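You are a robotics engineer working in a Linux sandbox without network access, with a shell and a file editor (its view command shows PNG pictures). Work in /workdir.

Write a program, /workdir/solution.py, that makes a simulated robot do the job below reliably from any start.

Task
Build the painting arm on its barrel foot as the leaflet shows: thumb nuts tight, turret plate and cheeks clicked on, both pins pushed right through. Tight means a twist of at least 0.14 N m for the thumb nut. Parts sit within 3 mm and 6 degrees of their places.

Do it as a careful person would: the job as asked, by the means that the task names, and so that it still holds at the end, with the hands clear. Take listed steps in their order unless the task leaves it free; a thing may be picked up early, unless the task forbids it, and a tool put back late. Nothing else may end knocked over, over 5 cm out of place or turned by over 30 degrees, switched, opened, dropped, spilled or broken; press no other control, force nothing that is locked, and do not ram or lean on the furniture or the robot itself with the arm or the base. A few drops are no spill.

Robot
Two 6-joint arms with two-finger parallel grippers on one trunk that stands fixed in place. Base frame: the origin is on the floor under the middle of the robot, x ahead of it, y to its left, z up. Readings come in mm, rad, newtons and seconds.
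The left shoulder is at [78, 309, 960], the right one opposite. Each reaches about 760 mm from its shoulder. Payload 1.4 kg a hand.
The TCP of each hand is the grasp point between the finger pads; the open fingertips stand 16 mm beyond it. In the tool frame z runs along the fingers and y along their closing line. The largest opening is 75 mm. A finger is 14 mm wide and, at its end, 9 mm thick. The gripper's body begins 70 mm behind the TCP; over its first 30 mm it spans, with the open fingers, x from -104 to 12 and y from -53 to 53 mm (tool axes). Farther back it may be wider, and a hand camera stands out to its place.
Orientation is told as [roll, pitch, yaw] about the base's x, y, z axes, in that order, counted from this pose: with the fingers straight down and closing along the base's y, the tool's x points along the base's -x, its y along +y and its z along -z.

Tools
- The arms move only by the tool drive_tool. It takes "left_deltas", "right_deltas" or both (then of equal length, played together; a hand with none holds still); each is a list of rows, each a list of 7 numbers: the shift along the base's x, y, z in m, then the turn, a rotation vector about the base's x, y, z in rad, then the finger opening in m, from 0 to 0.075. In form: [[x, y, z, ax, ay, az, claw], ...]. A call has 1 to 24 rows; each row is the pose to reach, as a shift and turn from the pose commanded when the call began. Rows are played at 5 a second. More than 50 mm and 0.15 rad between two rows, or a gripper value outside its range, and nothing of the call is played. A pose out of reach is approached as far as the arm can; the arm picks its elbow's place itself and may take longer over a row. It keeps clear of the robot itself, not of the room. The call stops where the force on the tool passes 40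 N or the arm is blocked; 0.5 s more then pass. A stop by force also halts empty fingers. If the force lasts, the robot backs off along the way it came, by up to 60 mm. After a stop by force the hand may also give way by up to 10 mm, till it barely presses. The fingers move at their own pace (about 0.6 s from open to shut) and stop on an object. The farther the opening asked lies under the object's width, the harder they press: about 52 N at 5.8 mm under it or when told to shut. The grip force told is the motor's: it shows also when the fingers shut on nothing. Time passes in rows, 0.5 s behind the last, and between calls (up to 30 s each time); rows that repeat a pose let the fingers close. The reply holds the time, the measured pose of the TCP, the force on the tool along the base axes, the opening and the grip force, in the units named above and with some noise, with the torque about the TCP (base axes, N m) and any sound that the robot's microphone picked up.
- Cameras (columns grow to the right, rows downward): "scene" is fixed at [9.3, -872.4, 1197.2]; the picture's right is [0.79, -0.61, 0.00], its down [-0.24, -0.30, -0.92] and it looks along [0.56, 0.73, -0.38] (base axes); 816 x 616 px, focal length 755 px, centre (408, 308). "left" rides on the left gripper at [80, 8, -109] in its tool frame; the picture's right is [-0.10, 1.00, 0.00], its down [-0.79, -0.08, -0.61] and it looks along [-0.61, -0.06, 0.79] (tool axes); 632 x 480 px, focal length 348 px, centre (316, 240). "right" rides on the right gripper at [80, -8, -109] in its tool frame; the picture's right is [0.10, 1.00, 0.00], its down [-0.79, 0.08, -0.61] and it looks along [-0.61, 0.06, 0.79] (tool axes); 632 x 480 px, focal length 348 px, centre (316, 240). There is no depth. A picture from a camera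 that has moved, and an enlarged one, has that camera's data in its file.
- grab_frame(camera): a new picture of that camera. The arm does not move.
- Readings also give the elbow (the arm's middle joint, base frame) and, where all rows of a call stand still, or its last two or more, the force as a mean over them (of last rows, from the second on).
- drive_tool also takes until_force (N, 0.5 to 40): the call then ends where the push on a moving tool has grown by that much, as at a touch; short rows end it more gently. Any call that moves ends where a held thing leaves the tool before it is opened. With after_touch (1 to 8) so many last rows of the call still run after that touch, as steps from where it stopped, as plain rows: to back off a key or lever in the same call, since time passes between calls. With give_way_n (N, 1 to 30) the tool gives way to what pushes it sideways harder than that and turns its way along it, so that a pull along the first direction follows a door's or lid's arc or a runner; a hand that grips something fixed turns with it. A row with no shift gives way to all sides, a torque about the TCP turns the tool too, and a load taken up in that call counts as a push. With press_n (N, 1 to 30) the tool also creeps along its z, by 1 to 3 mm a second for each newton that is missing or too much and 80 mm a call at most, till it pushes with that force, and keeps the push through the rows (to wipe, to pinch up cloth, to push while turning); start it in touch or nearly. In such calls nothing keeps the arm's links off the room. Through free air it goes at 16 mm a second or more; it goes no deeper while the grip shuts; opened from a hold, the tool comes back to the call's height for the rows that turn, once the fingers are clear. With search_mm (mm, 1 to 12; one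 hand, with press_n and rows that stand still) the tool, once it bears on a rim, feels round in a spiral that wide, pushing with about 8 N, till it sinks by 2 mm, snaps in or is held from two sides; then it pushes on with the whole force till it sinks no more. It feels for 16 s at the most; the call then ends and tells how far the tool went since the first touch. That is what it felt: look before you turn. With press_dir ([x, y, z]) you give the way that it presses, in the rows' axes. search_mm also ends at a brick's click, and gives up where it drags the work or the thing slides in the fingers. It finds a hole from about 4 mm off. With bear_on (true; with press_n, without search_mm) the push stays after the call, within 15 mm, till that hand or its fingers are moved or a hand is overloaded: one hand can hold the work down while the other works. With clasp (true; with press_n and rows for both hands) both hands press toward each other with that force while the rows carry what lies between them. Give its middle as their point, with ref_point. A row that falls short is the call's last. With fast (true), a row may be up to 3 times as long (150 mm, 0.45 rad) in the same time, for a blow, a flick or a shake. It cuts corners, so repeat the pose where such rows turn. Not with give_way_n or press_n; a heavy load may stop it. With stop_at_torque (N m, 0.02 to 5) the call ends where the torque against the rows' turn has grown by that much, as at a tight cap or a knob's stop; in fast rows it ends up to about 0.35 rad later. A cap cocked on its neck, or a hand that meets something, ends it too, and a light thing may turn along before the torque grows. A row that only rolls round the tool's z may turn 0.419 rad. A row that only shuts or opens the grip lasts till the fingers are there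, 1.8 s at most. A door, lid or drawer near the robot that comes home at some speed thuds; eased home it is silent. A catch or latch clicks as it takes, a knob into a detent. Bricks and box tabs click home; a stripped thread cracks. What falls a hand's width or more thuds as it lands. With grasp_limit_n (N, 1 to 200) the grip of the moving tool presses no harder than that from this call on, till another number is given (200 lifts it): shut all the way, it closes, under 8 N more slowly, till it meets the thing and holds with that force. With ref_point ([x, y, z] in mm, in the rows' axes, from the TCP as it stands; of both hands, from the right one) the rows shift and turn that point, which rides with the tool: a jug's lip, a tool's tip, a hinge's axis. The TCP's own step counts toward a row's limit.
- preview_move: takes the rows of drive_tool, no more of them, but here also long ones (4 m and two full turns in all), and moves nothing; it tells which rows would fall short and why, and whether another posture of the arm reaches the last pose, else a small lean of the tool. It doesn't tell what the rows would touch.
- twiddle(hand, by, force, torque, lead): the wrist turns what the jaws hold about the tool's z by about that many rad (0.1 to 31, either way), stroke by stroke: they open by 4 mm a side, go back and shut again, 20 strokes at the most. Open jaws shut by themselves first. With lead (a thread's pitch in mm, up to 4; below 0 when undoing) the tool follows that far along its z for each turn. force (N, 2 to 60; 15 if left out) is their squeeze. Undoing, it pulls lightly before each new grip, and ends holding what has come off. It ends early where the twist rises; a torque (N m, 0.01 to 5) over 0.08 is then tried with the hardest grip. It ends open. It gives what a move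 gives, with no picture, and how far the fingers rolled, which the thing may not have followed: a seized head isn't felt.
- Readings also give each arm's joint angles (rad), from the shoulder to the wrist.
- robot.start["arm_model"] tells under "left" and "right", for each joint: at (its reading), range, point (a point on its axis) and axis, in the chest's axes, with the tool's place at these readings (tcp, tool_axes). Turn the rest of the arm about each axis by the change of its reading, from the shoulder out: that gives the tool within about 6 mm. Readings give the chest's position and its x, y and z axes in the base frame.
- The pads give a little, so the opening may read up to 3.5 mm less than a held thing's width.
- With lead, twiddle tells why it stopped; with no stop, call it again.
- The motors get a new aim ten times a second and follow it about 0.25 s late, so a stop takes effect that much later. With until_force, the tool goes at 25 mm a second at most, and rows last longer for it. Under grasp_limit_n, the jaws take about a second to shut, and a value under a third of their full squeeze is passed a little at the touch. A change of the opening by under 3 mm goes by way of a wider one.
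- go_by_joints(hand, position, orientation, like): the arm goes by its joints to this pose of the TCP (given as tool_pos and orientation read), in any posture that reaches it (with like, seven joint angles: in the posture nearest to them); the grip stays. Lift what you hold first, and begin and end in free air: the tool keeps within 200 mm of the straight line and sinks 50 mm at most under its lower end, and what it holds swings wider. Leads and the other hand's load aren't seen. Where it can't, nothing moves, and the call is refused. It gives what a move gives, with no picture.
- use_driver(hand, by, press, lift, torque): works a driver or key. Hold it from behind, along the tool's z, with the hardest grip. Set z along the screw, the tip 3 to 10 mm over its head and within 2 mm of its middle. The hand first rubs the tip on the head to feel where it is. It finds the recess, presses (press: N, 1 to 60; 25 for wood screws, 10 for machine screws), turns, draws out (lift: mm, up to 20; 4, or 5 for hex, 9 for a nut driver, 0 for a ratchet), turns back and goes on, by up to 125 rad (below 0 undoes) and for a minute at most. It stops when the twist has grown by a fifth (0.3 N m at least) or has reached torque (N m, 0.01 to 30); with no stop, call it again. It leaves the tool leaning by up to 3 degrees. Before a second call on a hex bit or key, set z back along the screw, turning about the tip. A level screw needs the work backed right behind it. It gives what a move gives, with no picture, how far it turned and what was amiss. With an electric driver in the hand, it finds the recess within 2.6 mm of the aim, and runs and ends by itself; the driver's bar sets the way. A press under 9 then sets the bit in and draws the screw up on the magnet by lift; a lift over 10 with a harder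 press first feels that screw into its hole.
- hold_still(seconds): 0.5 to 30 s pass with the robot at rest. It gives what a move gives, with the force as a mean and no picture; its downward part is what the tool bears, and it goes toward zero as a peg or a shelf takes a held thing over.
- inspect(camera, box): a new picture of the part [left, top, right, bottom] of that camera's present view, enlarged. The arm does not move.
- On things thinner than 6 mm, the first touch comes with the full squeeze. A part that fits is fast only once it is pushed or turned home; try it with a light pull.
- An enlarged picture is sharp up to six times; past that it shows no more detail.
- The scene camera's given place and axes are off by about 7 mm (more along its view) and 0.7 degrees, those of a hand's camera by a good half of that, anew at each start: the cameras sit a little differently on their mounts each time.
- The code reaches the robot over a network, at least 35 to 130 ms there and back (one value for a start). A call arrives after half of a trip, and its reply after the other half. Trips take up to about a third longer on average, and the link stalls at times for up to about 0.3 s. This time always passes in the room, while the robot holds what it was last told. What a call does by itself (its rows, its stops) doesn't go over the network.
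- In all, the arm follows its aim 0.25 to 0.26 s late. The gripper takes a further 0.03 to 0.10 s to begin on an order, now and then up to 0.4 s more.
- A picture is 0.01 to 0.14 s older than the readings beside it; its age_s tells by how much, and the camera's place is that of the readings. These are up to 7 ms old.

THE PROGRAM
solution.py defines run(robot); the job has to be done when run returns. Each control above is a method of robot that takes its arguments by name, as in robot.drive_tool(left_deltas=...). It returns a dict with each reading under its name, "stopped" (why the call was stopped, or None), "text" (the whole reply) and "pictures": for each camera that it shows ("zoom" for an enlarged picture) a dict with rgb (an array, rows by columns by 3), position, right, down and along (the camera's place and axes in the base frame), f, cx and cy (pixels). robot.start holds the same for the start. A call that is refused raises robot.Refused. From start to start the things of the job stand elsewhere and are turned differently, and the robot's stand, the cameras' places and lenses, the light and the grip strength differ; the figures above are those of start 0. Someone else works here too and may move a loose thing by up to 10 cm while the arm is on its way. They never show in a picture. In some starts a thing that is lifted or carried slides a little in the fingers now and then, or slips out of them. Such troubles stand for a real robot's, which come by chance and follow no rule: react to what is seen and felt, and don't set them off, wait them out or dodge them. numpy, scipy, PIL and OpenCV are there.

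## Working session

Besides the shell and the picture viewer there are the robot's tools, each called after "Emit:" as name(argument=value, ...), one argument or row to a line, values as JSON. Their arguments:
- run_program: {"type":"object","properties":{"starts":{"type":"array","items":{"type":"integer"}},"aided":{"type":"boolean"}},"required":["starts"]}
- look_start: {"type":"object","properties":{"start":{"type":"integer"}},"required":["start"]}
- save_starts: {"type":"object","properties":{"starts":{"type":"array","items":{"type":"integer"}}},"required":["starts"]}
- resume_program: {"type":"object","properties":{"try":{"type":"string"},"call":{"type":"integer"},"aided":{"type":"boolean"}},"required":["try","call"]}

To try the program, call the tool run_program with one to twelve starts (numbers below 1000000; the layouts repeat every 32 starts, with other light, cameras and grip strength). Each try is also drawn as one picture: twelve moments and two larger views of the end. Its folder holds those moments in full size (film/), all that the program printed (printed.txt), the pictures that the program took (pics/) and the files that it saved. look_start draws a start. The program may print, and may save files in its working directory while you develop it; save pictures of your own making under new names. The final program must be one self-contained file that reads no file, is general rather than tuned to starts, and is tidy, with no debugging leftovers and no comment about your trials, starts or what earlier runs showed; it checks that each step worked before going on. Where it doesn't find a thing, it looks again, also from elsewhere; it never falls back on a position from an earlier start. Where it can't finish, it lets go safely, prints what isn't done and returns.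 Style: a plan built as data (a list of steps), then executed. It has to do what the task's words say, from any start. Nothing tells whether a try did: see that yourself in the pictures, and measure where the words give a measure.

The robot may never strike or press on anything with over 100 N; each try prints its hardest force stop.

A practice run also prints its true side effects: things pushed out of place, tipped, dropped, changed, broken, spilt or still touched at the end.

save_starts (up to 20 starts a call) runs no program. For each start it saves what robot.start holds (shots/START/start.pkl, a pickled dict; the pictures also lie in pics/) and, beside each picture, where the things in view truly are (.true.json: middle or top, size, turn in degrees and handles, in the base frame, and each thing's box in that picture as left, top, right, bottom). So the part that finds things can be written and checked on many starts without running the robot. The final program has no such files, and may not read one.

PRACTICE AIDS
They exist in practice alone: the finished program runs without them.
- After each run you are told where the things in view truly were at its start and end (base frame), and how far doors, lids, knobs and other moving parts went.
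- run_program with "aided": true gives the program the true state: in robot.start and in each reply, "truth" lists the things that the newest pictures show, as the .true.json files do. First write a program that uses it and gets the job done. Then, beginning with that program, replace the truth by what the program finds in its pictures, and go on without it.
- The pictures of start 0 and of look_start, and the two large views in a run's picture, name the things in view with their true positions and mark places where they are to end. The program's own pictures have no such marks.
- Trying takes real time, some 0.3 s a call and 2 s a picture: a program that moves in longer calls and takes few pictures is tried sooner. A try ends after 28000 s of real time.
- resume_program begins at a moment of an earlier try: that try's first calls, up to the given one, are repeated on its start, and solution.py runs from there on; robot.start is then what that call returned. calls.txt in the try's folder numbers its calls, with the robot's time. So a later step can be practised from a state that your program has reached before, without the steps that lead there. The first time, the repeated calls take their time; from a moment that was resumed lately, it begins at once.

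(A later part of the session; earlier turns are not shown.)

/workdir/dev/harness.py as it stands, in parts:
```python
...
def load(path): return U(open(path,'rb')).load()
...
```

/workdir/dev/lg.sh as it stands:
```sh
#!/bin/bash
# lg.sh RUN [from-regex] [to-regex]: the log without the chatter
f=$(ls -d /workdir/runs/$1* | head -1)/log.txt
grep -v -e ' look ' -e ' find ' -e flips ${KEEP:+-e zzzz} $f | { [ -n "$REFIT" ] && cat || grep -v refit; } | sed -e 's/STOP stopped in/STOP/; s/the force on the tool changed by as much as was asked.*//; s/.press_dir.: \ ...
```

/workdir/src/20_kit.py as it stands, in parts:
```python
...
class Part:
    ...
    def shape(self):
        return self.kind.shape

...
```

```bash
cd /workdir; for s in 9 15 13 1; do echo == $s; grep -e CHECKPOINT -e TROUBLE -e LOST -e REVIEW -e PLACED -e REFUSED -e dragged runs/021_start$s/log.txt | grep -v CHECKPOINT | cut -c1-110 | uniq -f1 -c| head -70; done; du -sh runs/021*
```

```text
== 9
      1 83 PLACED battery [0.1 0.1 -0.0|0.4 -0.3 0.3]
      1 121 PLACED base servo [0.3 0.1 -0.3|0.1 -0.2 -0.0]
      1 162 PLACED far spacer [-0.3 0.3 -0.2|1.3 1.5 -1.0]
      1 199 PLACED near spacer [0.1 0.5 0.1|0.9 -0.2 -0.1]
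      1 238 PLACED bridge plate [-0.2 0.2 -0.1|0.1 0.1 -0.3]
      1 398 PLACED far thumb nut [-0.3 -0.0 0.2|0.0 -0.2 -0.0]
      1 566 PLACED near thumb nut [-0.0 -0.0 0.1|0.0 -0.3 -0.0]
      1 602 PLACED bearing ring [1.3 -0.1 0.4|0.1 0.6 0.2]
      1 631 PLACED turret plate [-0.3 0.1 0.2|-0.6 0.3 -0.3]
      1 679 PLACED far cheek [0.6 0.5 -0.3|-0.3 1.2 0.2]
      1 715 PLACED near cheek [0.1 0.5 -0.3|-0.2 0.3 -0.2]
      1 767 PLACED upper link [-0.1 0.6 0.3|-0.1 0.0 0.2]
      1 843 PLACED shoulder pin [0.2 -0.1 -0.1|1.2 0.4 -0.5]
      1 882 PLACED forearm [-0.3 0.3 0.2|0.3 0.4 0.4]
      1 989 PLACED elbow pin [-0.5 0.5 0.3|2.5 0.5 -1.2]
      1 1029 TROUBLE wrist block the part did not stay in its place
      1 1075 PLACED wrist block [-0.3 0.7 2.9|-2.5 -0.8 0.3]
      8 1184 TROUBLE wrist servo the part is not home
== 15
      1 92 REVIEW SPACER 0.36 0.15 0.54
      1 142 PLACED battery [-0.1 -0.7 -0.3|-0.3 0.2 -0.2]
      1 192 PLACED base servo [0.0 -0.0 -0.4|-0.3 -0.2 0.1]
      1 231 PLACED far spacer [0.2 0.2 -0.4|-1.5 0.6 0.8]
      1 270 PLACED near spacer [-0.1 -0.1 -0.2|-0.5 -0.0 0.1]
      1 314 PLACED bridge plate [-0.0 0.5 -0.0|-0.3 0.1 0.1]
      1 476 PLACED far thumb nut [-0.2 -0.2 0.1|0.4 -0.4 0.0]
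      1 645 PLACED near thumb nut [0.0 0.4 0.1|0.2 -0.3 0.1]
      1 679 PLACED bearing ring [0.3 0.2 0.4|0.9 -0.4 0.4]
      1 720 PLACED turret plate [1.6 0.3 0.6|0.2 0.7 0.9]
      1 758 PLACED far cheek [0.1 0.6 -0.1|0.1 0.4 0.2]
      1 826 PLACED near cheek [-0.2 0.4 -0.4|-0.1 0.2 0.0]
      1 884 PLACED upper link [-0.6 0.5 -0.0|0.0 -0.1 0.1]
      1 930 LOST SHOULDER_PIN [-49.3 107.3 182.0|16.0 -0.9 4.1]
      1 930 TROUBLE shoulder pin the part slipped out of the fingers
      1 999 PLACED shoulder pin [-0.2 -0.9 0.2|-1.5 0.2 0.4]
      1 1045 PLACED forearm [0.1 -0.7 0.5|-0.5 0.4 -0.0]
      1 1218 TROUBLE elbow pin the part is not home
      1 1294 PLACED elbow pin [-0.4 -0.2 0.4|-1.5 0.0 0.4]
      1 1331 TROUBLE wrist block the part did not stay in its place
      1 1378 PLACED wrist block [-0.7 0.8 2.6|-2.6 -0.3 -0.2]
      8 1497 TROUBLE wrist servo the part is not home
== 13
      1 106 dragged [-40.0 0.0 0.0] [-40.4 1.0 -19.0|0.1 0.3 -0.4] [2.2 -0.3 -0.7]
      1 107 LOST WRIST_SERVO [3.8 -337.0 0.2|-0.1 -0.5 -81.9]
      1 132 dragged [-20.0 -34.6 0.0] [-19.0 -31.5 -8.7|0.8 -0.2 -0.3] [1.9 -1.6 0.6]
      1 133 LOST WRIST_SERVO [9.0 -359.7 6.2|-8.0 123.4 -123.6]
      1 159 dragged [-20.0 -34.6 0.0] [-18.0 -33.4 -12.1|0.6 -0.4 -0.3] [0.6 0.1 0.6]
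      1 160 LOST WRIST_SERVO [10.1 -359.1 6.1|-19.4 117.1 -117.3]
      1 188 dragged [-20.0 34.6 0.0] [-7.3 28.0 -3.4|-1.5 -2.7 -0.8] [1.4 -2.2 1.9]
      1 189 LOST WRIST_SERVO [18.2 -297.2 6.2|-26.5 112.6 -112.9]
      1 234 PLACED battery [-0.0 -0.0 -0.1|0.0 0.1 0.0]
      1 278 PLACED base servo [-0.2 -0.0 -0.3|0.1 -0.0 -0.0]
      1 283 REVIEW SPACER 0.61 0.32 0.49
      1 352 PLACED far spacer [-0.6 -0.1 -0.3|1.0 2.0 0.2]
      1 405 PLACED near spacer [0.1 -0.5 -0.0|0.8 -0.6 -0.7]
      1 441 PLACED bridge plate [-0.5 0.3 -0.1|0.0 0.0 0.0]
      1 630 PLACED far thumb nut [-0.2 0.1 0.1|0.1 -0.5 -0.0]
      1 812 PLACED near thumb nut [0.1 -0.1 0.2|-0.0 -0.3 -0.0]
      1 845 PLACED bearing ring [0.4 -0.1 0.3|-0.2 -0.5 0.7]
      1 896 PLACED turret plate [-0.2 -0.1 0.1|0.1 -0.1 -0.1]
      1 934 PLACED far cheek [0.7 0.6 -0.3|-0.4 0.8 -0.3]
      1 984 PLACED near cheek [-0.1 0.9 0.3|-0.3 -0.1 -0.1]
      1 1034 PLACED upper link [-0.1 0.6 0.4|-0.1 0.1 0.0]
      1 1130 PLACED shoulder pin [-0.6 1.0 0.3|0.7 0.4 -0.7]
      8 1148 TROUBLE forearm there is no free way for the arm
== 1
      1 66 dragged [-40.0 -69.3 0.0] [-25.9 -61.1 -5.3|1.3 -4.1 0.4] [1.6 1.9 2.9]
      1 67 LOST FOREARM [140.8 -180.5 1.4|87.4 58.2 -89.8]
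      1 98 dragged [-0.0 -80.0 0.0] [8.2 -77.4 -2.8|0.2 -2.0 0.1] [2.4 2.1 1.9]
      1 99 LOST FOREARM [146.4 -255.1 0.7|121.5 14.5 -123.6]
      1 132 dragged [0.0 -40.0 0.0] [6.8 -38.9 -6.2|-0.4 -1.8 0.1] [-0.1 1.6 3.1]
      1 133 LOST FOREARM [153.2 -291.6 0.7|123.7 10.2 -125.8]
      1 161 dragged [0.0 40.0 0.0] [6.2 34.4 -4.0|-1.9 -1.5 -0.2] [-2.0 -2.5 4.1]
      1 162 LOST FOREARM [159.5 -255.8 -2.8|122.8 0.9 -124.5]
      1 237 PLACED battery [0.0 0.1 -0.1|-0.2 0.3 0.1]
      1 287 PLACED base servo [0.2 0.2 -0.4|0.1 -0.0 -0.8]
      1 365 PLACED far spacer [-0.5 0.3 0.0|0.7 0.4 -0.3]
      1 424 PLACED near spacer [-0.1 0.3 -0.1|-0.2 -0.6 1.2]
      1 475 PLACED bridge plate [-0.4 -0.1 -0.2|0.1 0.1 -0.2]
      1 657 PLACED far thumb nut [-0.1 0.1 -0.0|0.2 -0.5 -0.0]
      1 816 PLACED near thumb nut [-0.1 -0.1 0.3|0.2 -0.1 -0.0]
      1 865 PLACED bearing ring [0.0 0.4 0.2|0.2 0.0 0.5]
      1 903 PLACED turret plate [0.5 -0.8 -0.4|0.1 0.4 0.1]
      1 937 PLACED far cheek [-0.3 0.7 -0.2|-0.3 0.7 0.4]
      1 998 PLACED near cheek [-0.5 0.6 -0.3|-0.2 0.1 0.1]
      1 1036 PLACED upper link [-0.2 0.6 -0.1|0.0 -0.0 0.2]
      1 1141 PLACED shoulder pin [0.5 -0.2 -0.0|-1.7 0.0 -0.0]
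      1 1154 dragged [0.0 -40.0 0.0] [4.9 -38.6 -4.6|0.7 -0.8 -0.4] [-4.5 0.2 0.9]
      1 1155 LOST FOREARM [161.6 -295.7 -2.6|124.3 0.1 -123.9]
      1 1182 dragged [0.0 -40.0 0.0] [5.2 -36.6 -4.7|1.4 -1.3 -0.2] [1.9 0.8 2.8]
      1 1183 LOST FOREARM [165.9 -331.4 -2.7|123.5 0.0 -124.6]
      1 1207 dragged [0.0 -40.0 0.0] [6.0 -35.1 -4.1|1.4 -1.7 -0.2] [-3.4 1.6 2.3]
      1 1208 LOST FOREARM [169.0 -365.8 -2.7|123.8 -0.8 -125.1]
      1 1232 dragged [-20.0 -34.6 0.0] [-9.5 -29.3 -3.7|2.4 -2.9 0.1] [2.3 0.8 3.0]
      1 1233 LOST FOREARM [157.1 -392.4 -2.6|124.5 -1.9 -125.5]
      1 1258 dragged [0.0 40.0 0.0] [4.8 38.1 -3.8|-0.3 -1.0 0.0] [-0.7 -0.8 2.2]
      1 1259 LOST FOREARM [155.3 -354.1 -2.6|124.6 -2.3 -125.8]
      1 1284 dragged [0.0 -40.0 0.0] [2.3 -39.5 -4.6|-0.1 -0.6 0.0] [-2.8 0.8 1.0]
      1 1285 LOST FOREARM [156.2 -397.3 -2.5|124.4 -3.0 -126.5]
      1 1300 TROUBLE forearm the part could not be turned the right way
      1 1312 dragged [0.0 40.0 0.0] [3.7 34.2 -5.0|-2.2 -0.9 0.0] [-2.9 -1.1 2.7]
      1 1313 LOST FOREARM [161.2 -364.4 -2.5|124.8 -3.4 -126.4]
      1 1337 dragged [0.0 -40.0 0.0] [5.6 -35.8 -5.1|1.5 -1.5 -0.2] [-4.5 1.9 2.4]
      1 1338 LOST FOREARM [166.5 -400.7 -2.3|124.5 -2.5 -126.6]
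      1 1364 dragged [-20.0 34.6 0.0] [-8.2 34.3 -5.2|0.0 -2.8 0.1] [4.6 -1.2 2.6]
      1 1365 LOST FOREARM [156.1 -363.2 -2.3|126.7 -3.4 -125.1]
      1 1391 dragged [0.0 -40.0 0.0] [3.1 -37.6 -4.0|0.7 -0.6 -0.2] [-5.3 1.2 1.7]
      1 1392 LOST FOREARM [153.0 -402.2 -2.7|126.1 -6.3 -127.5]
      1 1418 dragged [0.0 40.0 0.0] [4.4 39.2 -3.5|-0.2 -1.1 0.3] [-0.0 -0.6 1.2]
      1 1419 LOST FOREARM [157.5 -359.7 -2.6|126.1 -6.2 -127.4]
      1 1441 dragged [0.0 -40.0 0.0] [7.1 -36.0 -3.8|0.9 -1.6 0.0] [-0.3 1.6 2.9]
      1 1442 LOST FOREARM [165.8 -398.1 -2.7|125.3 -6.2 -127.9]
      1 1457 TROUBLE forearm the part could not be turned the right way
      1 1469 dragged [-20.0 34.6 0.0] [-10.4 35.0 -3.1|0.4 -2.3 -0.2] [4.1 -1.6 2.0]
      1 1470 LOST FOREARM [152.1 -364.2 -2.5|126.4 -6.5 -127.9]
      1 1495 dragged [0.0 -40.0 0.0] [3.8 -34.1 -3.4|1.6 -1.0 0.1] [2.8 1.3 3.9]
      1 1496 LOST FOREARM [152.1 -396.7 -2.6|-126.0 7.5 127.6]
      1 1519 dragged [0.0 40.0 0.0] [3.1 37.3 -3.3|-0.8 -0.6 0.4] [-5.1 -0.2 0.8]
      1 1520 LOST FOREARM [155.1 -360.6 -2.7|-125.4 8.0 128.2]
      1 1546 dragged [0.0 -40.0 0.0] [7.2 -35.0 -4.9|0.9 -1.7 0.3] [0.6 1.1 2.4]
      1 1547 LOST FOREARM [163.5 -403.0 -2.7|-125.6 7.6 128.1]
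      1 1571 dragged [-20.0 34.6 0.0] [-7.7 31.2 -4.2|-1.1 -3.0 0.2] [3.7 -0.7 2.5]
      1 1572 LOST FOREARM [153.8 -369.8 -2.6|-125.5 8.0 128.1]
      1 1596 dragged [0.0 40.0 0.0] [5.4 37.4 -4.0|-0.2 -1.4 -0.2] [3.6 -1.1 3.1]
      1 1597 LOST FOREARM [153.1 -332.8 -2.5|-125.9 7.7 127.4]
      1 1611 TROUBLE forearm the part could not be turned the right way
      1 1623 dragged [0.0 -40.0 0.0] [2.0 -39.6 -3.8|-0.0 -0.4 -0.0] [-0.6 -0.1 1.6]
      1 1624 LOST FOREARM [155.2 -373.8 -2.6|-125.5 8.0 127.8]
      1 1650 dragged [-20.0 -34.6 0.0] [-11.2 -33.9 -4.3|0.0 -2.4 -0.1] [3.6 0.8 1.9]
      1 1651 LOST FOREARM [146.3 -405.0 -1.9|-125.6 6.8 128.2]
      1 1675 dragged [0.0 40.0 0.0] [4.5 31.8 -5.0|-2.2 -1.1 0.2] [-3.4 -1.1 3.0]
      1 1676 LOST FOREARM [149.9 -373.6 -2.5|-124.8 10.3 126.3]
      1 1700 dragged [0.0 -40.0 0.0] [4.7 -37.4 -4.0|-0.0 -1.0 0.0] [3.1 2.0 3.6]
      1 1701 LOST FOREARM [152.0 -413.3 -2.6|-124.5 10.3 126.4]
      1 1727 dragged [0.0 40.0 0.0] [8.4 40.4 -4.4|0.4 -2.1 0.1] [3.4 -1.5 2.4]
      1 1728 LOST FOREARM [160.8 -370.7 -2.7|-125.1 9.9 126.2]
662M	runs/021_start1
265M	runs/021_start13
513M	runs/021_start15
432M	runs/021_start9
```

View /workdir/runs/021_start9/film.png

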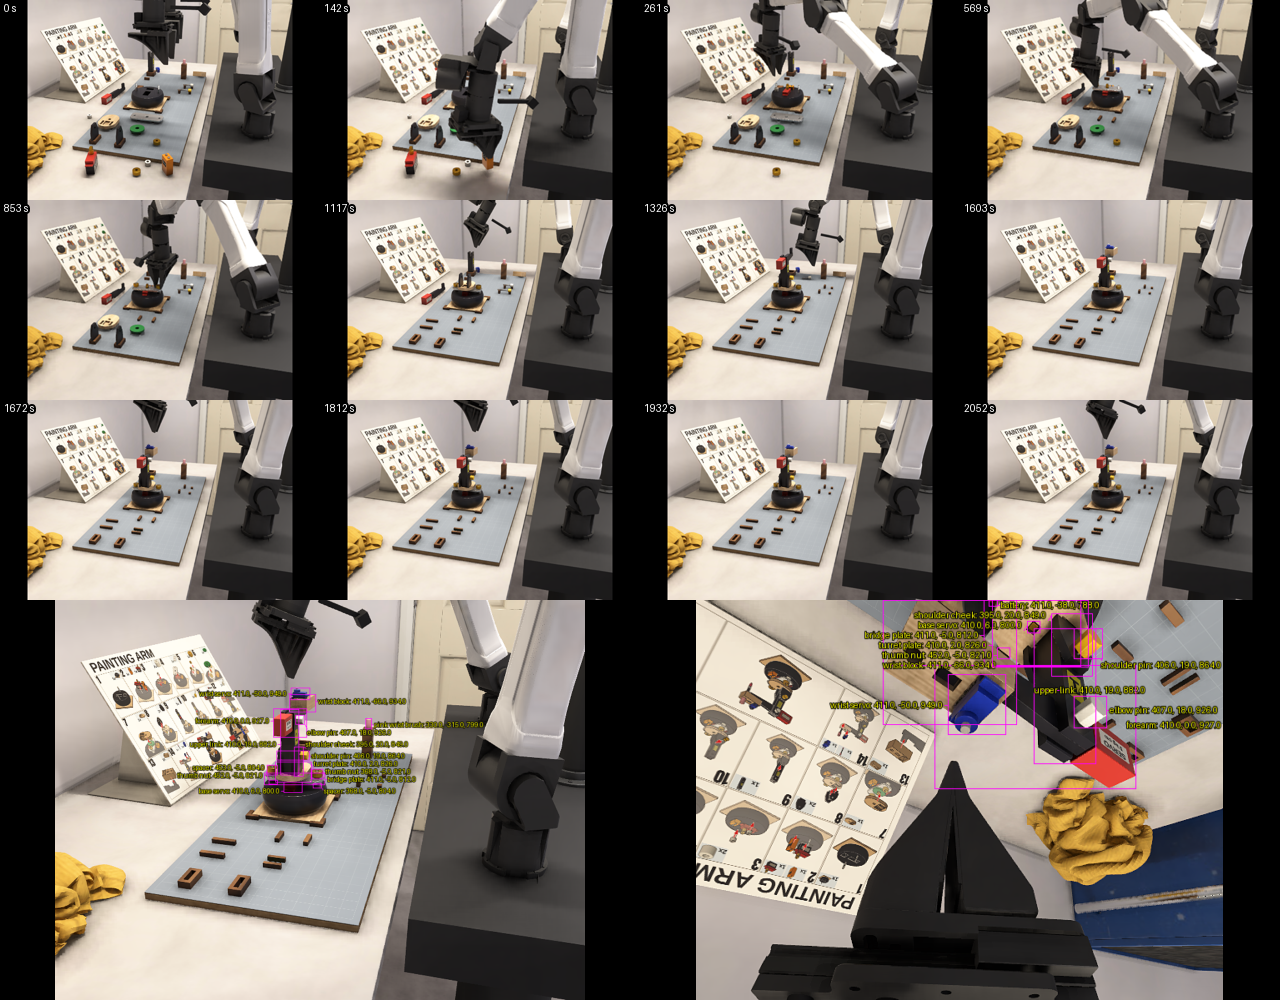

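```bash
cd /workdir; REFIT=1 W=230 dev/lg.sh 021_start9 'PLACED elbow' '1184 TROUBLE' | head -90; ls runs/021_start9/ov | tail -150 | head -30 | tr '\n' ' '
```

```text
989 PLACED elbow pin [-0.5 0.5 0.3|2.5 0.5 -1.2]
989 CHECKPOINT wrist block cpu 234
989 plan right 1.70 56 None [-148.3 -378.3 23.1|-61.0 137.4 34.4]
999 refit BLOCK ((0.63 [-0.0 -1.0 -0.4|-0.2 0.3 -0.1]) (0.63 [-0.0 -1.0 -0.3|-0.2 0.3 -0.1])) 451.64 (0.06 0.13)
1001 at grasp [1.5 0.8 0.2|0.2 -0.2 -0.2] [-1.1 0.4 0.9]
1002 closed 56 54.80 [1.3 -0.1 1.0|-0.1 -0.2 -0.2] [-0.8 0.6 0.6]
1006 refit BLOCK ((0.55 [-0.2 -0.4 0.7|-0.4 -0.3 -0.4])) 260.18 (0.11 0.30)
1007 lifted 54.80 [-1.8 0.3 -1.0|0.6 0.0 0.1]
1015 refit FOREARM ((0.59 [0.3 -0.7 0.0|0.0 -0.3 -0.3]) (0.59 [0.3 -0.7 0.0|0.0 -0.5 -0.3])) 450.81 (0.05 0.12)
1015 refit BLOCK ((0.54 [0.3 -0.3 -0.3|-0.3 -0.1 0.1]) (0.54 [0.3 -0.3 -0.3|-0.3 -0.1 0.1]) (0.54 [0.3 -0.3 -0.3|-0.3 -0.1 0.1])) 369.94 (0.04 0.10)
1015 MISS [0.7 -1.2 -29.7|0.3 -0.6 -0.9] [2.3 1.3 0.8]
1019 refit FOREARM ((0.60 [-0.0 -0.1 -0.1|0.0 -0.2 0.0]) (0.61 [-0.0 -0.1 -0.1|0.0 -0.3 0.0])) 449.32 (0.05 0.12)
1019 refit BLOCK ((0.61 [0.1 -0.1 -0.1|0.2 -0.2 0.1]) (0.61 [0.1 -0.1 -0.2|0.2 -0.2 0.1]) (0.61 [0.1 -0.1 -0.2|0.2 -0.2 0.1])) 422.09 (0.04 0.10)
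1019 MISS [1.4 0.2 -21.7|0.0 -0.1 -0.3] [1.9 1.7 0.9]
1023 refit FOREARM ((0.60 [0.0 0.0 0.0|-0.0 -0.1 0.0]) (0.60 [0.0 0.0 0.0|-0.0 -0.1 0.0])) 458.35 (0.04 0.12)
1023 refit BLOCK ((0.57 [-0.0 0.1 0.1|-0.0 0.1 -0.1]) (0.57 [-0.0 0.1 0.1|-0.0 0.1 -0.1]) (0.57 [-0.0 0.1 0.1|-0.0 0.1 -0.1])) 391.77 (0.04 0.10)
1023 MISS [-0.1 -0.9 -24.2|-0.2 -0.0 -0.2] [-0.9 -0.9 -1.2]
1024 pushed [-0.2 0.6 0.1|-0.1 -0.0 0.2] [0.2 0.6 0.4]
1029 refit BLOCK ((0.63 [-0.4 -0.6 -3.0|2.4 0.7 -0.0]) (0.63 [-0.4 -0.6 -3.0|2.4 0.7 -0.0])) 457.96 (0.04 0.10)
1029 LET GO [0.4 0.6 3.0|-2.4 -0.7 0.0] False
1029 TROUBLE wrist block the part did not stay in its place
1031 plan right 1.14 32 None [0.7 -63.2 190.8|-115.3 114.7 22.5]
1038 refit BLOCK ((0.61 [-0.1 0.3 -0.0|0.0 0.1 -0.0]) (0.61 [-0.1 0.3 -0.0|0.0 0.1 -0.0])) 446.49 (0.04 0.10)
1040 at grasp [1.6 -0.8 -0.3|-0.2 -0.2 -0.1] [-0.3 -0.5 0.8]
1041 at grasp [0.7 -0.3 1.2|-0.1 -0.3 -0.1] [-2.0 -1.5 -1.2]
1042 closed 32 31.50 [-0.6 -0.6 0.5|-0.1 -0.2 -0.0] [-1.0 -0.8 0.3]
1046 refit BLOCK ((0.63 [-0.0 0.0 -0.1|0.0 0.1 0.2])) 300.28 (0.10 0.16)
1047 lifted 31.50 [0.1 -0.0 -0.8|-0.2 0.0 -0.1]
1055 refit FOREARM ((0.56 [-0.6 -0.6 -0.2|-0.1 -0.1 0.3]) (0.55 [-0.7 -0.9 -0.0|0.0 0.7 0.4])) 294.73 (0.08 0.15)
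1055 refit BLOCK ((0.35 [-0.1 -0.1 0.6|-0.5 0.2 0.3]) (0.59 [-0.0 -0.6 -0.3|-3.6 0.0 0.2]) (0.59 [-0.0 -0.6 -0.3|-3.6 0.0 0.2])) 413.07 (0.04 0.11)
1055 MISS [0.3 1.1 -29.1|3.6 -0.5 0.3] [2.8 1.5 0.6]
1061 refit FOREARM ((0.56 [-0.0 -0.2 0.0|-0.1 0.2 -0.0]) (0.56 [-0.1 -0.3 0.0|-0.1 0.4 -0.0])) 306.03 (0.08 0.17)
1061 refit BLOCK ((0.57 [-0.3 0.1 0.0|-0.1 0.0 0.0]) (0.57 [-0.3 0.1 0.0|-0.1 0.0 0.0]) (0.57 [-0.3 0.1 0.0|-0.1 0.0 0.0])) 403.92 (0.05 0.11)
1061 MISS [1.9 -0.1 -20.9|0.7 -0.2 0.2] [2.5 1.8 0.7]
1067 refit FOREARM ((0.53 [-0.1 -0.1 0.1|0.1 0.2 0.1]) (0.54 [-0.1 -0.2 0.1|0.1 0.4 0.1])) 286.43 (0.10 0.16)
1067 refit BLOCK ((0.59 [0.1 -0.1 -0.0|0.1 -0.1 -0.1]) (0.59 [0.1 -0.1 -0.0|0.1 -0.1 -0.1]) (0.58 [0.1 -0.1 -0.0|0.1 -0.1 -0.1])) 412.95 (0.05 0.11)
1067 MISS [-0.2 -0.5 -23.4|0.1 0.3 0.3] [0.3 0.4 0.2]
1068 pushed [-0.7 0.3 -0.4|-0.1 0.2 0.0] [0.0 -0.4 0.4]
1075 refit BLOCK ((0.52 [0.3 -0.7 -3.1|2.5 0.8 -0.3]) (0.62 [0.3 -0.7 -3.1|2.5 0.8 -0.3])) 455.93 (0.04 0.10)
1075 LET GO [-0.3 0.7 2.9|-2.5 -0.8 0.3] False
1075 PLACED wrist block [-0.3 0.7 2.9|-2.5 -0.8 0.3]
1075 CHECKPOINT wrist servo cpu 248
1075 plan right 5.48 12.00 [-4.0 -283.0 0.0|0.0 0.0 90.0] [71.4 -410.0 15.4|77.7 162.1 -0.4]
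1084 refit WRIST_SERVO ((0.47 [-0.0 -0.5 -0.5|0.3 -0.6 0.6]) (0.47 [-0.1 -0.5 -0.4|0.2 -0.4 0.6])) 383.70 (0.05 0.19)
1086 at grasp [-1.3 0.9 -1.4|0.2 0.3 0.3] [0.6 0.3 1.3]
1087 at grasp [0.3 -0.6 0.8|0.2 0.0 0.2] [1.4 -1.0 0.4]
1088 closed 12.00 11.30 [0.4 -0.5 0.8|0.2 0.0 -0.0] [-1.0 0.5 0.6]
1092 refit WRIST_SERVO ((0.48 [-0.3 0.2 0.6|-0.1 0.4 0.4])) 217.48 (0.18 0.29)
1093 lifted 11.30 [-0.7 0.1 -1.4|0.4 0.3 -0.4]
1101 refit WRIST_SERVO ((0.42 [0.2 0.1 -0.0|0.1 -0.2 0.2]) (0.42 [0.2 0.1 0.0|0.0 -0.3 0.4]) (0.41 [0.3 -0.5 0.1|-1.1 -0.5 0.4])) 285.27 (0.07 0.28)
1103 put down [-0.0 -1.0 0.1|0.1 0.2 -0.2] [-0.0 -0.8 6.7]
1110 refit WRIST_SERVO ((0.51 [-0.3 0.5 0.3|-0.1 -0.1 -0.5]) (0.51 [-0.3 0.5 0.3|-0.1 -0.1 -0.5])) 409.91 (0.06 0.13)
1110 plan right 1.92 12.00 None [-4.4 -286.1 35.0|-115.9 116.8 20.3]
1119 refit WRIST_SERVO ((0.54 [0.2 -0.2 -0.2|0.2 -0.4 -0.3]) (0.54 [0.2 -0.2 -0.2|0.1 -0.4 -0.3])) 433.13 (0.07 0.20)
1121 at grasp [-1.1 0.3 -1.8|0.2 -0.1 -0.2] [-1.1 -0.6 0.5]
1122 at grasp [1.5 -0.2 1.6|-0.1 -0.1 -0.1] [0.4 0.2 -0.2]
1123 closed 12.00 11.40 [0.1 -0.6 0.8|-0.1 0.1 -0.2] [0.0 0.0 0.2]
1127 refit WRIST_SERVO ((0.49 [-0.2 -0.2 0.1|-0.8 0.5 0.5])) 203.56 (0.20 0.20)
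1128 lifted 11.40 [-0.2 -0.1 -1.3|-0.7 0.9 -0.3]
1134 refit BLOCK ((0.62 [-0.1 0.1 0.1|0.0 -0.2 -0.1]) (0.61 [-0.1 0.1 0.1|0.1 -0.2 -0.1])) 448.68 (0.04 0.09)
1134 refit WRIST_SERVO ((0.52 [0.2 0.2 0.2|-0.1 -0.6 0.1]) (0.52 [0.2 0.2 0.2|-0.1 -0.6 0.1]) (0.52 [0.2 0.2 0.2|-0.1 -0.6 0.1])) 331.21 (0.04 0.21)
1134 MISS [0.5 0.2 -26.7|0.5 0.1 -0.3] [2.9 1.2 0.4]
1138 refit BLOCK ((0.64 [-0.0 -0.1 -0.0|-0.0 -0.2 -0.0]) (0.64 [0.0 -0.1 -0.0|-0.0 -0.2 -0.1])) 464.85 (0.04 0.08)
1138 refit WRIST_SERVO ((0.50 [-0.0 -0.0 -0.1|0.0 -0.1 0.0]) (0.50 [-0.0 -0.0 -0.1|0.0 -0.1 0.0]) (0.50 [-0.0 -0.0 -0.1|0.0 -0.1 0.0])) 320.22 (0.04 0.22)
1138 MISS [1.1 -0.2 -20.5|0.3 -0.3 -0.3] [1.1 1.4 1.1]
1142 refit BLOCK ((0.65 [0.0 -0.0 0.0|0.0 -0.0 0.0]) (0.65 [0.0 -0.0 0.0|0.0 -0.0 0.0])) 471.53 (0.04 0.08)
1142 refit WRIST_SERVO ((0.50 [0.0 -0.1 -0.0|0.0 0.0 -0.1]) (0.49 [0.0 -0.1 -0.0|0.0 0.0 -0.1]) (0.49 [0.0 -0.1 -0.0|0.0 0.0 -0.1])) 318.21 (0.04 0.22)
1142 MISS [0.3 -0.0 -20.2|0.3 -0.2 0.0] [1.0 0.5 0.9]
1143 pushed [-0.5 1.3 -1.6|0.3 0.0 0.3] [1.9 1.5 3.2]
1150 refit WRIST_SERVO ((0.49 [0.3 -1.3 2.4|1.3 0.2 -0.6]) (0.49 [0.3 -1.3 2.4|1.3 0.2 -0.5])) 356.50 (0.04 0.26)
1150 LET GO [-0.3 1.3 -3.2|-1.3 -0.2 0.6] False
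1150 poke right 3.17 [5.8 2.0 51.5|-41.4 154.5 0.0]
1154 refit WRIST_SERVO ((0.45 [0.7 -0.2 -0.1|-0.1 0.2 -0.0])) 338.55 (0.04 0.20)
1154 refit BLOCK ((0.43 [-0.0 -1.4 -0.9|0.1 0.4 -0.7])) 283.11 (0.06 0.11)
1156 poked [-2.4 1.1 3.3|-0.1 0.7 0.4] [2.4 0.7 6.6]
1160 refit WRIST_SERVO ((0.36 [2.1 0.6 1.8|1.6 -1.9 -0.8]) (0.48 [0.3 -0.2 3.3|1.0 -0.1 0.0])) 363.17 (0.04 0.20)
1160 poke right 3.92 [5.8 2.0 51.5|-41.4 154.5 0.0]
1164 refit WRIST_SERVO ((0.51 [-0.2 0.1 0.1|0.0 -0.0 0.0])) 382.09 (0.04 0.19)
1164 refit BLOCK ((0.50 [-0.2 0.3 -0.3|0.5 -0.1 0.0])) 326.60 (0.05 0.11)
1166 poked [-3.6 1.3 3.8|0.0 1.0 0.3] [2.7 0.7 7.6]
1170 refit WRIST_SERVO ((0.16 [-0.0 0.9 -0.0|0.2 -0.0 -0.3]) (0.51 [0.4 -0.4 3.9|0.6 -0.1 0.1])) 383.35 (0.04 0.19)
1170 poke right 4.11 [5.8 2.0 51.5|-41.4 154.5 0.0]
1176 refit WRIST_SERVO ((0.48 [0.0 0.0 -0.0|-0.1 0.0 -0.0])) 363.50 (0.04 0.19)
1176 refit BLOCK ((0.48 [0.3 0.1 -0.1|0.3 -0.1 0.0])) 308.82 (0.05 0.11)
1178 poked [-3.0 1.8 4.4|0.5 1.3 0.3] [0.5 -0.3 8.5]
1184 refit WRIST_SERVO ((0.12 [0.9 -0.1 -0.2|0.1 -0.3 0.1]) (0.46 [0.5 -0.2 4.2|0.3 -0.1 0.1])) 344.61 (0.04 0.20)
1184 TROUBLE wrist servo the part is not home
1382_examine_2.jpg 1388_examine_0.jpg 1388_examine_1.jpg 1388_examine_2.jpg 1396_examine_0.jpg 1396_examine_1.jpg 1396_examine_2.jpg 1400_examine_0.jpg 1400_examine_1.jpg 1400_examine_2.jpg 1408_examine_0.jpg 1408_examine_1.jpg 1408_examine_2.jpg 1414_examine_0.jpg 1414_examine_1.jpg 1414_examine_2.jpg 1422_examine_0.jpg 1422_examine_1.jpg 1422_examine_2.jpg 1431_examine_0.jpg 1431_examine_1.jpg 1431_examine_2.jpg 1437_closed_0.jpg 1437_closed_1.jpg 1444_sight_0.jpg 1444_sight_1.jpg 1444_sight_2.jpg 1448_sight_0.jpg 1448_sight_1.jpg 1448_sight_2.jpg 
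```

```bash
cd /workdir; cat > /tmp/z.py <<'E'
import cv2,numpy as np
a=cv2.imread('view/leaf_r.png')[1160:1400,1340:1580]
a=cv2.resize(a,None,fx=2.6,fy=2.6,interpolation=cv2.INTER_CUBIC)
ims=[a]+[cv2.imread('runs/021_start9/ov/%s.jpg'%n) for n in ('1150_examine_0','1150_examine_1')]
h=max(i.shape[0] for i in ims)
cv2.imwrite('view/a.png',np.hstack([np.pad(i,((0,h-i.shape[0]),(0,0),(0,0))) for i in ims]))
E
python /tmp/z.py; python - <<'E'
import json,glob
for f in sorted(glob.glob('/workdir/shots/0/*.true.json')+glob.glob('/workdir/shots/0/pics/*.true.json'))[:1]:
    d=json.load(open(f));print(f,str(d)[:900])
E
```

```text
/workdir/shots/0/pics/000_left.true.json {'time_s': 0.0, 'things': [{'name': 'base servo', 'centre': [427.0, 241.0, 770.0], 'size': [54.0, 20.0, 60.0], 'yaw': 77.0, 'tilt': 0, 'foot_top_z': [740.0, 800.0], 'box': [143, 229, 193, 270]}, {'name': 'battery', 'centre': [584.0, 188.0, 776.0], 'size': [17.0, 26.0, 48.0], 'yaw': -156.0, 'tilt': 0, 'foot_top_z': [752.0, 800.0]}, {'name': 'spacer', 'centre': [397.0, -137.0, 758.0], 'size': [15.0, 15.0, 12.0], 'yaw': 137.0, 'tilt': 0, 'foot_top_z': [752.0, 764.0]}, {'name': 'spacer', 'centre': [430.0, 109.0, 758.0], 'size': [15.0, 15.0, 12.0], 'yaw': 130.0, 'tilt': 0, 'foot_top_z': [752.0, 764.0], 'box': [62, 248, 80, 263]}, {'name': 'bridge plate', 'centre': [525.0, 20.0, 762.0], 'size': [40.0, 106.0, 5.0], 'yaw': -90.0, 'tilt': 0, 'foot_top_z': [760.0, 765.0], 'box': [11, 287, 75, 342]}, {'name': 'bearing ring', 'centre': [530.0, 100.0, 763.0], 'size': [44.0, 44.0, 6.0], 'yaw': -90.0, 
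```

View /workdir/view/a.png

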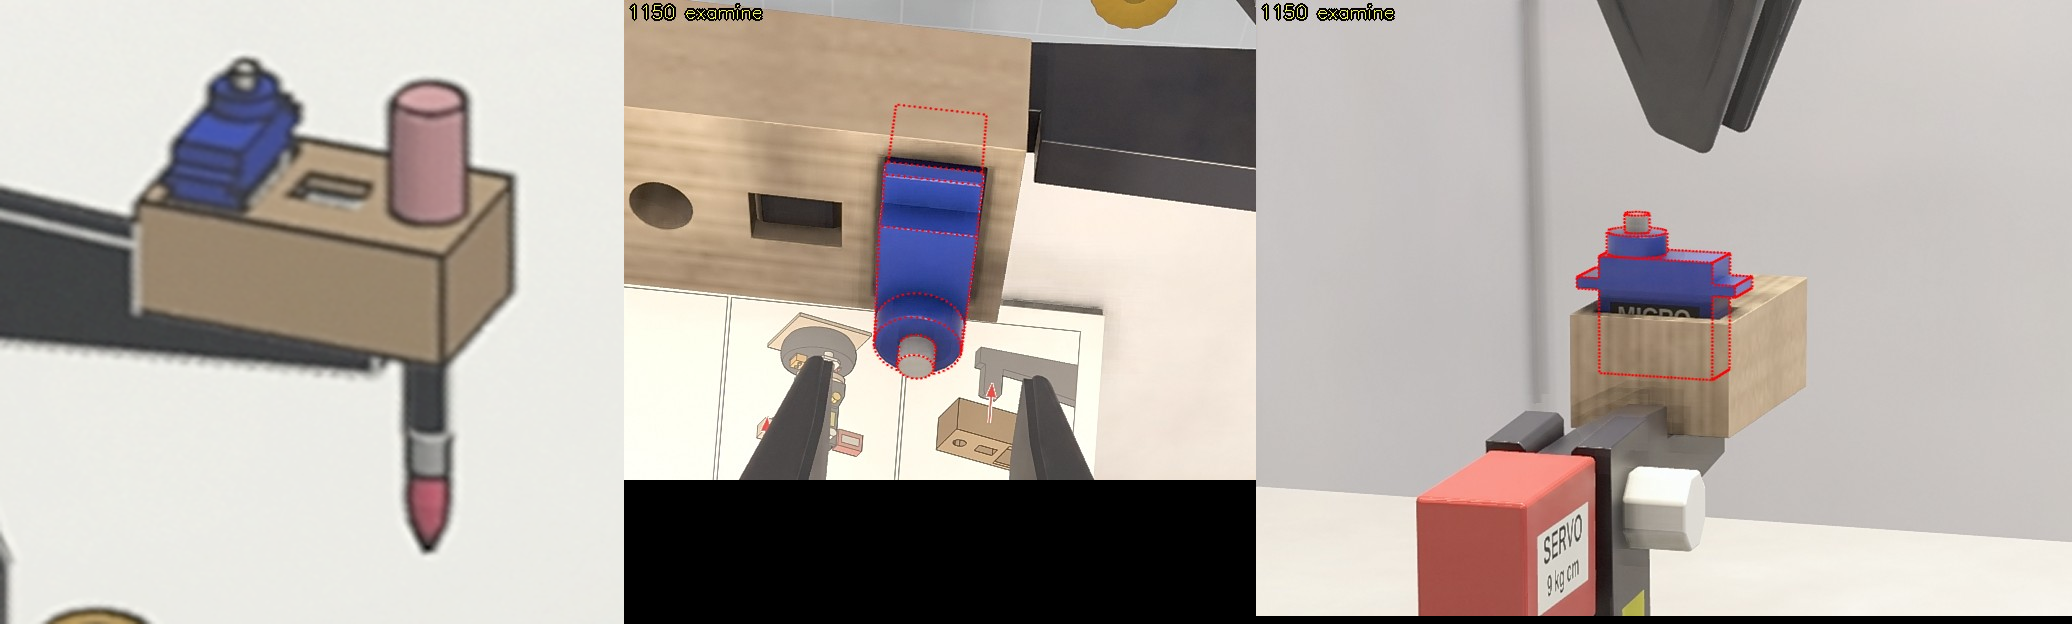

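```bash
cd /workdir; for s in 9 15 13 1; do d=runs/021_start$s; echo $s $(stat -c %y $d/log.txt | cut -c12-19) pics $(ls $d/pics/*.png | wc -l) $(tail -1 $d/log.txt); for f in $(ls -tr $d/ck_*); do echo -n "$(basename $f | cut -d_ -f2)@$(stat -c %y $f | cut -c12-16) "; done; echo; done; ps aux --sort=-%cpu | head -5 | cut -c1-150
```

```text
9 12:49:30 pics 851 1699 END cpu 353.67
53@12:04 83@12:05 121@12:06 162@12:08 199@12:09 238@12:10 398@12:17 566@12:23 602@12:24 631@12:25 679@12:26 715@12:27 767@12:28 843@12:30 882@12:31 989@12:33 1075@12:35 
15 13:00:36 pics 1053 2073 END cpu 404.71
87@12:05 142@12:07 192@12:09 231@12:10 270@12:11 314@12:12 476@12:19 645@12:25 679@12:26 720@12:27 758@12:28 826@12:29 884@12:31 999@12:33 1045@12:34 1294@12:41 1378@12:44 
13 12:36:45 pics 532 1148 END cpu 310.40
201@12:11 234@12:12 278@12:13 352@12:15 405@12:16 441@12:17 630@12:23 812@12:29 845@12:30 896@12:31 934@12:32 984@12:33 1034@12:34 1130@12:36 
1 13:19:42 pics 1423 2878 END cpu 813.95
185@12:09 237@12:11 287@12:12 365@12:14 424@12:15 475@12:17 657@12:22 816@12:28 865@12:29 903@12:30 937@12:30 998@12:32 1036@12:33 1141@12:35 1843@12:55 2178@13:05 2223@13:06 
USER       PID %CPU %MEM    VSZ   RSS TTY      STAT START   TIME COMMAND
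agent     6197 33.3  0.1   7112  4216 ?        R    13:23   0:00 ps aux --sort=-%cpu
agent     5773  5.7  0.0   5788  3040 ?        S    13:23   0:00 bash /dev/fd/3
root      5292  0.6  0.0      0     0 ?        I    11:47   0:39 [kdamond.0]
```

```bash
cd /workdir; W=170 dev/lg.sh 021_start13 'PLACED shoulder' | head -14;  W=170 dev/lg.sh 021_start13 '^9[0-9] plan' '200 ' | head -30; echo; W=170 dev/lg.sh 021_start15 'PLACED forearm' 'PLACED elbow' | head -70
```

```text
1130 PLACED shoulder pin [-0.6 1.0 0.3|0.7 0.4 -0.7]
1130 CHECKPOINT forearm cpu 293
1130 plan right 5.60 20.00 [-119.5 233.9 16.7|0.0 0.0 150.0] [125.6 -255.3 25.4|-33.7 156.4 11.1]
1141 at grasp [-0.0 0.4 -1.8|0.3 -0.1 -0.6] [0.1 0.0 1.6]
1142 at grasp [1.7 0.4 2.5|-0.1 -0.2 -0.0] [5.4 0.4 -0.4]
1143 closed 20.00 19.00 [1.8 -0.7 2.5|-0.1 -0.2 -0.2] [3.1 -0.2 -0.1]
1148 lifted 19.00 [-3.5 -0.2 -2.8|-0.1 -0.1 -0.1]
1148 TROUBLE forearm there is no free way for the arm
1148 TROUBLE forearm there is no free way for the arm
1148 TROUBLE forearm there is no free way for the arm
1148 TROUBLE forearm there is no free way for the arm
1148 TROUBLE forearm there is no free way for the arm
1148 TROUBLE forearm there is no free way for the arm
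1148 TROUBLE forearm there is no free way for the arm
92 plan right 3.75 0 [4.4 -337.7 0.3|0.7 -0.9 -81.3] [47.2 -346.3 48.6|-122.0 -122.0 -10.7]
106 dragged [-40.0 0.0 0.0] [-40.4 1.0 -19.0|0.1 0.3 -0.4] [2.2 -0.3 -0.7]
107 LOST WRIST_SERVO [3.8 -337.0 0.2|-0.1 -0.5 -81.9]
121 FOUND WRIST_SERVO [28.1 -328.0 6.2|-8.0 122.4 -122.9]
121 ready wrist servo inf inf
121 plan right 21.93 0 [8.1 -362.6 6.2|-8.0 122.4 -122.9] [29.8 -339.3 34.0|-116.4 -116.4 -20.5]
132 dragged [-20.0 -34.6 0.0] [-19.0 -31.5 -8.7|0.8 -0.2 -0.3] [1.9 -1.6 0.6]
133 LOST WRIST_SERVO [9.0 -359.7 6.2|-8.0 123.4 -123.6]
148 FOUND WRIST_SERVO [28.0 -325.6 6.2|-19.4 117.1 -117.1]
148 ready wrist servo inf inf
148 plan right 22.59 0 [8.0 -360.2 6.2|-19.4 117.1 -117.1] [32.5 -336.5 33.9|-145.6 -84.0 -25.7]
159 dragged [-20.0 -34.6 0.0] [-18.0 -33.4 -12.1|0.6 -0.4 -0.3] [0.6 0.1 0.6]
160 LOST WRIST_SERVO [10.1 -359.1 6.1|-19.4 117.1 -117.3]
176 FOUND WRIST_SERVO [25.7 -325.5 6.1|-25.9 112.9 -113.3]
176 ready wrist servo inf inf
176 plan right 23.14 0 [5.7 -290.8 6.1|-25.9 112.9 -113.3] [33.7 -338.3 34.2|118.9 118.9 25.7]
188 dragged [-20.0 34.6 0.0] [-7.3 28.0 -3.4|-1.5 -2.7 -0.8] [1.4 -2.2 1.9]
189 LOST WRIST_SERVO [18.2 -297.2 6.2|-26.5 112.6 -112.9]
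201 FOUND WRIST_SERVO [22.1 -303.3 6.1|-25.3 113.4 -113.7]
201 CHECKPOINT battery cpu 154
201 plan right 1.13 17 None [-125.9 -22.8 50.9|-123.2 121.2 10.2]
210 at grasp [-0.1 0.3 -0.8|-0.1 -0.1 -0.2] [-0.3 0.0 0.6]
211 closed 17 16.00 [0.9 0.4 -0.1|0.1 -0.3 -0.5] [-1.1 -1.6 0.6]
216 lifted 15.90 [-1.8 -0.3 0.9|-0.8 0.1 0.4]
224 MISS [3.0 -1.7 -47.7|-0.2 -0.2 -0.7] [0.7 0.7 0.2]
228 MISS [0.8 0.5 -38.9|0.1 0.3 -0.3] [-1.4 -0.9 -0.4]
229 pushed [0.1 -0.3 -2.3|0.1 0.2 -0.0] [-0.6 0.5 1.0]
234 LET GO [-0.0 -0.0 -0.1|0.0 0.1 0.0] False
234 PLACED battery [-0.0 -0.0 -0.1|0.0 0.1 0.0]
234 CHECKPOINT base servo cpu 161

1045 PLACED forearm [0.1 -0.7 0.5|-0.5 0.4 -0.0]
1045 CHECKPOINT elbow pin cpu 243
1045 plan left 3.03 14 None [-141.6 -190.0 27.7|-0.0 160.0 -0.0]
1058 at grasp [-1.1 0.2 -1.9|0.2 -0.1 -0.1] [-0.9 0.2 1.1]
1059 at grasp [-0.7 -0.6 -0.1|0.1 -0.2 -0.1] [-0.9 -1.0 0.1]
1060 closed 14 12.90 [-0.3 -0.5 1.3|0.0 0.1 -0.0] [0.1 -0.8 0.2]
1063 lifted 12.90 [-2.4 0.0 -1.8|0.2 1.6 1.0]
1071 MISS [44.3 -1.8 0.3|0.1 0.5 -0.3] [1.9 -1.7 0.1]
1075 MISS [35.6 -0.0 -1.4|0.3 0.5 -0.0] [-2.3 1.7 -0.7]
1079 MISS [35.5 -0.1 -1.3|0.5 0.5 -0.1] [0.2 -0.3 0.5]
1083 MISS [35.8 -0.3 -0.1|0.3 -0.1 -0.0] [-0.6 0.8 0.0]
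1084 pushed [24.9 -0.3 0.7|-0.1 -1.7 0.4] [-5.1 1.9 2.6]
1087 MISS [31.1 0.8 -0.4|0.3 0.5 0.5] [-5.1 1.9 2.6]
1088 felt 0 [31.4 -0.2 0.1|-0.0 -0.6 0.2] [-3.8 1.8 0.1]
1089   >  {'until_force': 8} STOP row 7 (left hand): 
1089 pushed [32.0 -0.0 -0.2|-0.4 -2.6 0.6] [1.6 -1.4 3.8]
1092 MISS [31.2 0.5 -0.2|-0.6 -2.2 0.3] [1.6 -1.4 3.8]
1099 MISS [32.2 -2.4 2.0|-0.4 -1.7 -0.2] [1.7 -1.1 0.5]
1103 MISS [35.8 -1.6 1.5|0.2 -0.5 -0.2] [2.9 -1.7 0.5]
1107 MISS [36.4 -0.8 0.1|0.3 0.2 0.0] [2.8 -1.4 0.4]
1108 pushed [19.8 -1.1 -1.1|-0.2 -0.1 -0.4] [-2.5 1.1 -1.3]
1111 MISS [24.8 0.0 -1.3|-0.0 1.6 -0.1] [-2.5 1.1 -1.3]
1116 MISS [32.4 -0.4 -2.8|-1.1 -0.6 -0.4] [-2.5 2.1 -1.1]
1120 MISS [36.7 -2.6 1.4|-0.4 -0.3 -0.3] [1.9 -1.2 -0.3]
1124 MISS [34.8 -1.0 -1.6|0.4 0.1 -0.3] [-1.8 1.4 -1.0]
1130 MISS [35.9 0.5 -1.1|0.0 0.2 -0.0] [0.2 0.5 -0.1]
1131 pushed [25.8 0.1 1.2|-0.2 -1.4 0.2] [-4.8 0.8 -0.1]
1136 MISS [32.1 1.9 0.2|-0.4 0.7 0.5] [-4.8 1.2 -0.5]
1137 felt 2 [32.2 -2.0 1.9|-0.4 -1.2 -0.2] [-3.3 1.5 -1.8]
1138 pushed [30.4 -2.5 2.4|-0.5 -2.9 0.2] [-6.6 0.7 -1.5]
1143 MISS [32.2 -1.3 2.0|-0.4 -2.8 0.3] [-6.2 1.6 -0.2]
1150 MISS [32.2 -2.1 2.2|-0.2 -1.8 -0.4] [1.6 -0.7 0.0]
1154 MISS [34.9 -1.4 1.2|0.4 -1.2 -0.1] [2.7 -1.5 0.8]
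1158 MISS [35.6 -0.4 -0.4|0.3 -0.2 0.1] [3.0 -1.8 0.4]
1159 pushed [24.6 -1.0 -0.7|-0.3 -1.3 -0.2] [-4.0 2.3 -2.3]
1164 MISS [30.3 0.2 -1.9|0.0 1.0 -0.1] [-3.7 1.7 -1.2]
1165   >  {'press_n': 4, , 'search_mm': 7} STOP row 10 (left hand): it sank and bears again, or is held from two sides; the commanded pose is now the measured one 
1165 felt 3 [4.3 0.2 -3.1|-0.8 -3.3 0.5] [-6.8 1.9 1.8]
1166 pushed [12.6 1.8 -2.3|0.2 0.9 0.4] [3.1 -1.9 2.9]
1171 LET GO [17.0 -0.5 -1.1|-0.2 3.4 0.5] False
1171 poke left 17.03 [-33.7 0.0 -1.0|0.0 110.0 0.0]
1180 poked [-6.2 -0.0 1.2|-0.4 0.3 0.0] [-6.7 1.8 3.1]
1186 poke left 5.75 [-33.7 0.0 -1.0|0.0 110.0 0.0]
1196 poked [-7.7 -0.2 1.1|0.1 0.0 -0.1] [-6.9 0.5 2.7]
1202 poke left 5.16 [-33.7 0.0 -1.0|0.0 110.0 0.0]
1212 poked [-8.0 -0.9 0.3|-0.5 0.0 -0.3] [-7.3 2.0 4.2]
1218 TROUBLE elbow pin the part is not home
1221 plan right 0.27 14 None [-29.7 24.4 173.5|3.6 89.2 -1.3]
1231 at grasp [0.1 0.2 -0.5|-0.2 0.1 0.2] [0.1 -0.5 1.6]
1232 closed 14 12.90 [0.9 -0.2 -0.2|-0.2 0.1 0.1] [-0.5 -1.0 1.1]
1237 lifted 12.90 [0.5 -0.2 1.2|-0.4 0.7 -0.7]
1245 MISS [38.8 1.0 -0.7|0.6 -2.1 1.3] [-0.3 -0.0 0.9]
1251 MISS [35.5 -1.8 -1.3|1.1 0.4 -0.2] [-0.4 0.3 1.3]
1257 MISS [36.1 -0.4 2.6|1.0 -0.7 -0.1] [0.2 1.6 -0.7]
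1263 MISS [36.1 -0.0 1.6|1.1 -0.3 -0.1] [0.6 1.6 -0.8]
1269 MISS [35.6 -0.6 -0.6|0.9 0.6 -0.1] [-0.0 0.0 0.7]
1270 pushed [5.8 1.1 -0.5|-0.3 -0.1 0.1] [-0.8 -1.1 0.6]
1277 LET GO [8.5 0.5 -0.5|-2.3 1.9 2.0] False
1277 poke left 8.53 [-33.7 0.0 -1.0|0.0 110.0 0.0]
1288 poked [-5.3 -1.7 0.1|-0.1 -0.0 -0.4] [-1.9 0.6 1.3]
1294 PLACED elbow pin [-0.4 -0.2 0.4|-1.5 0.0 0.4]
```

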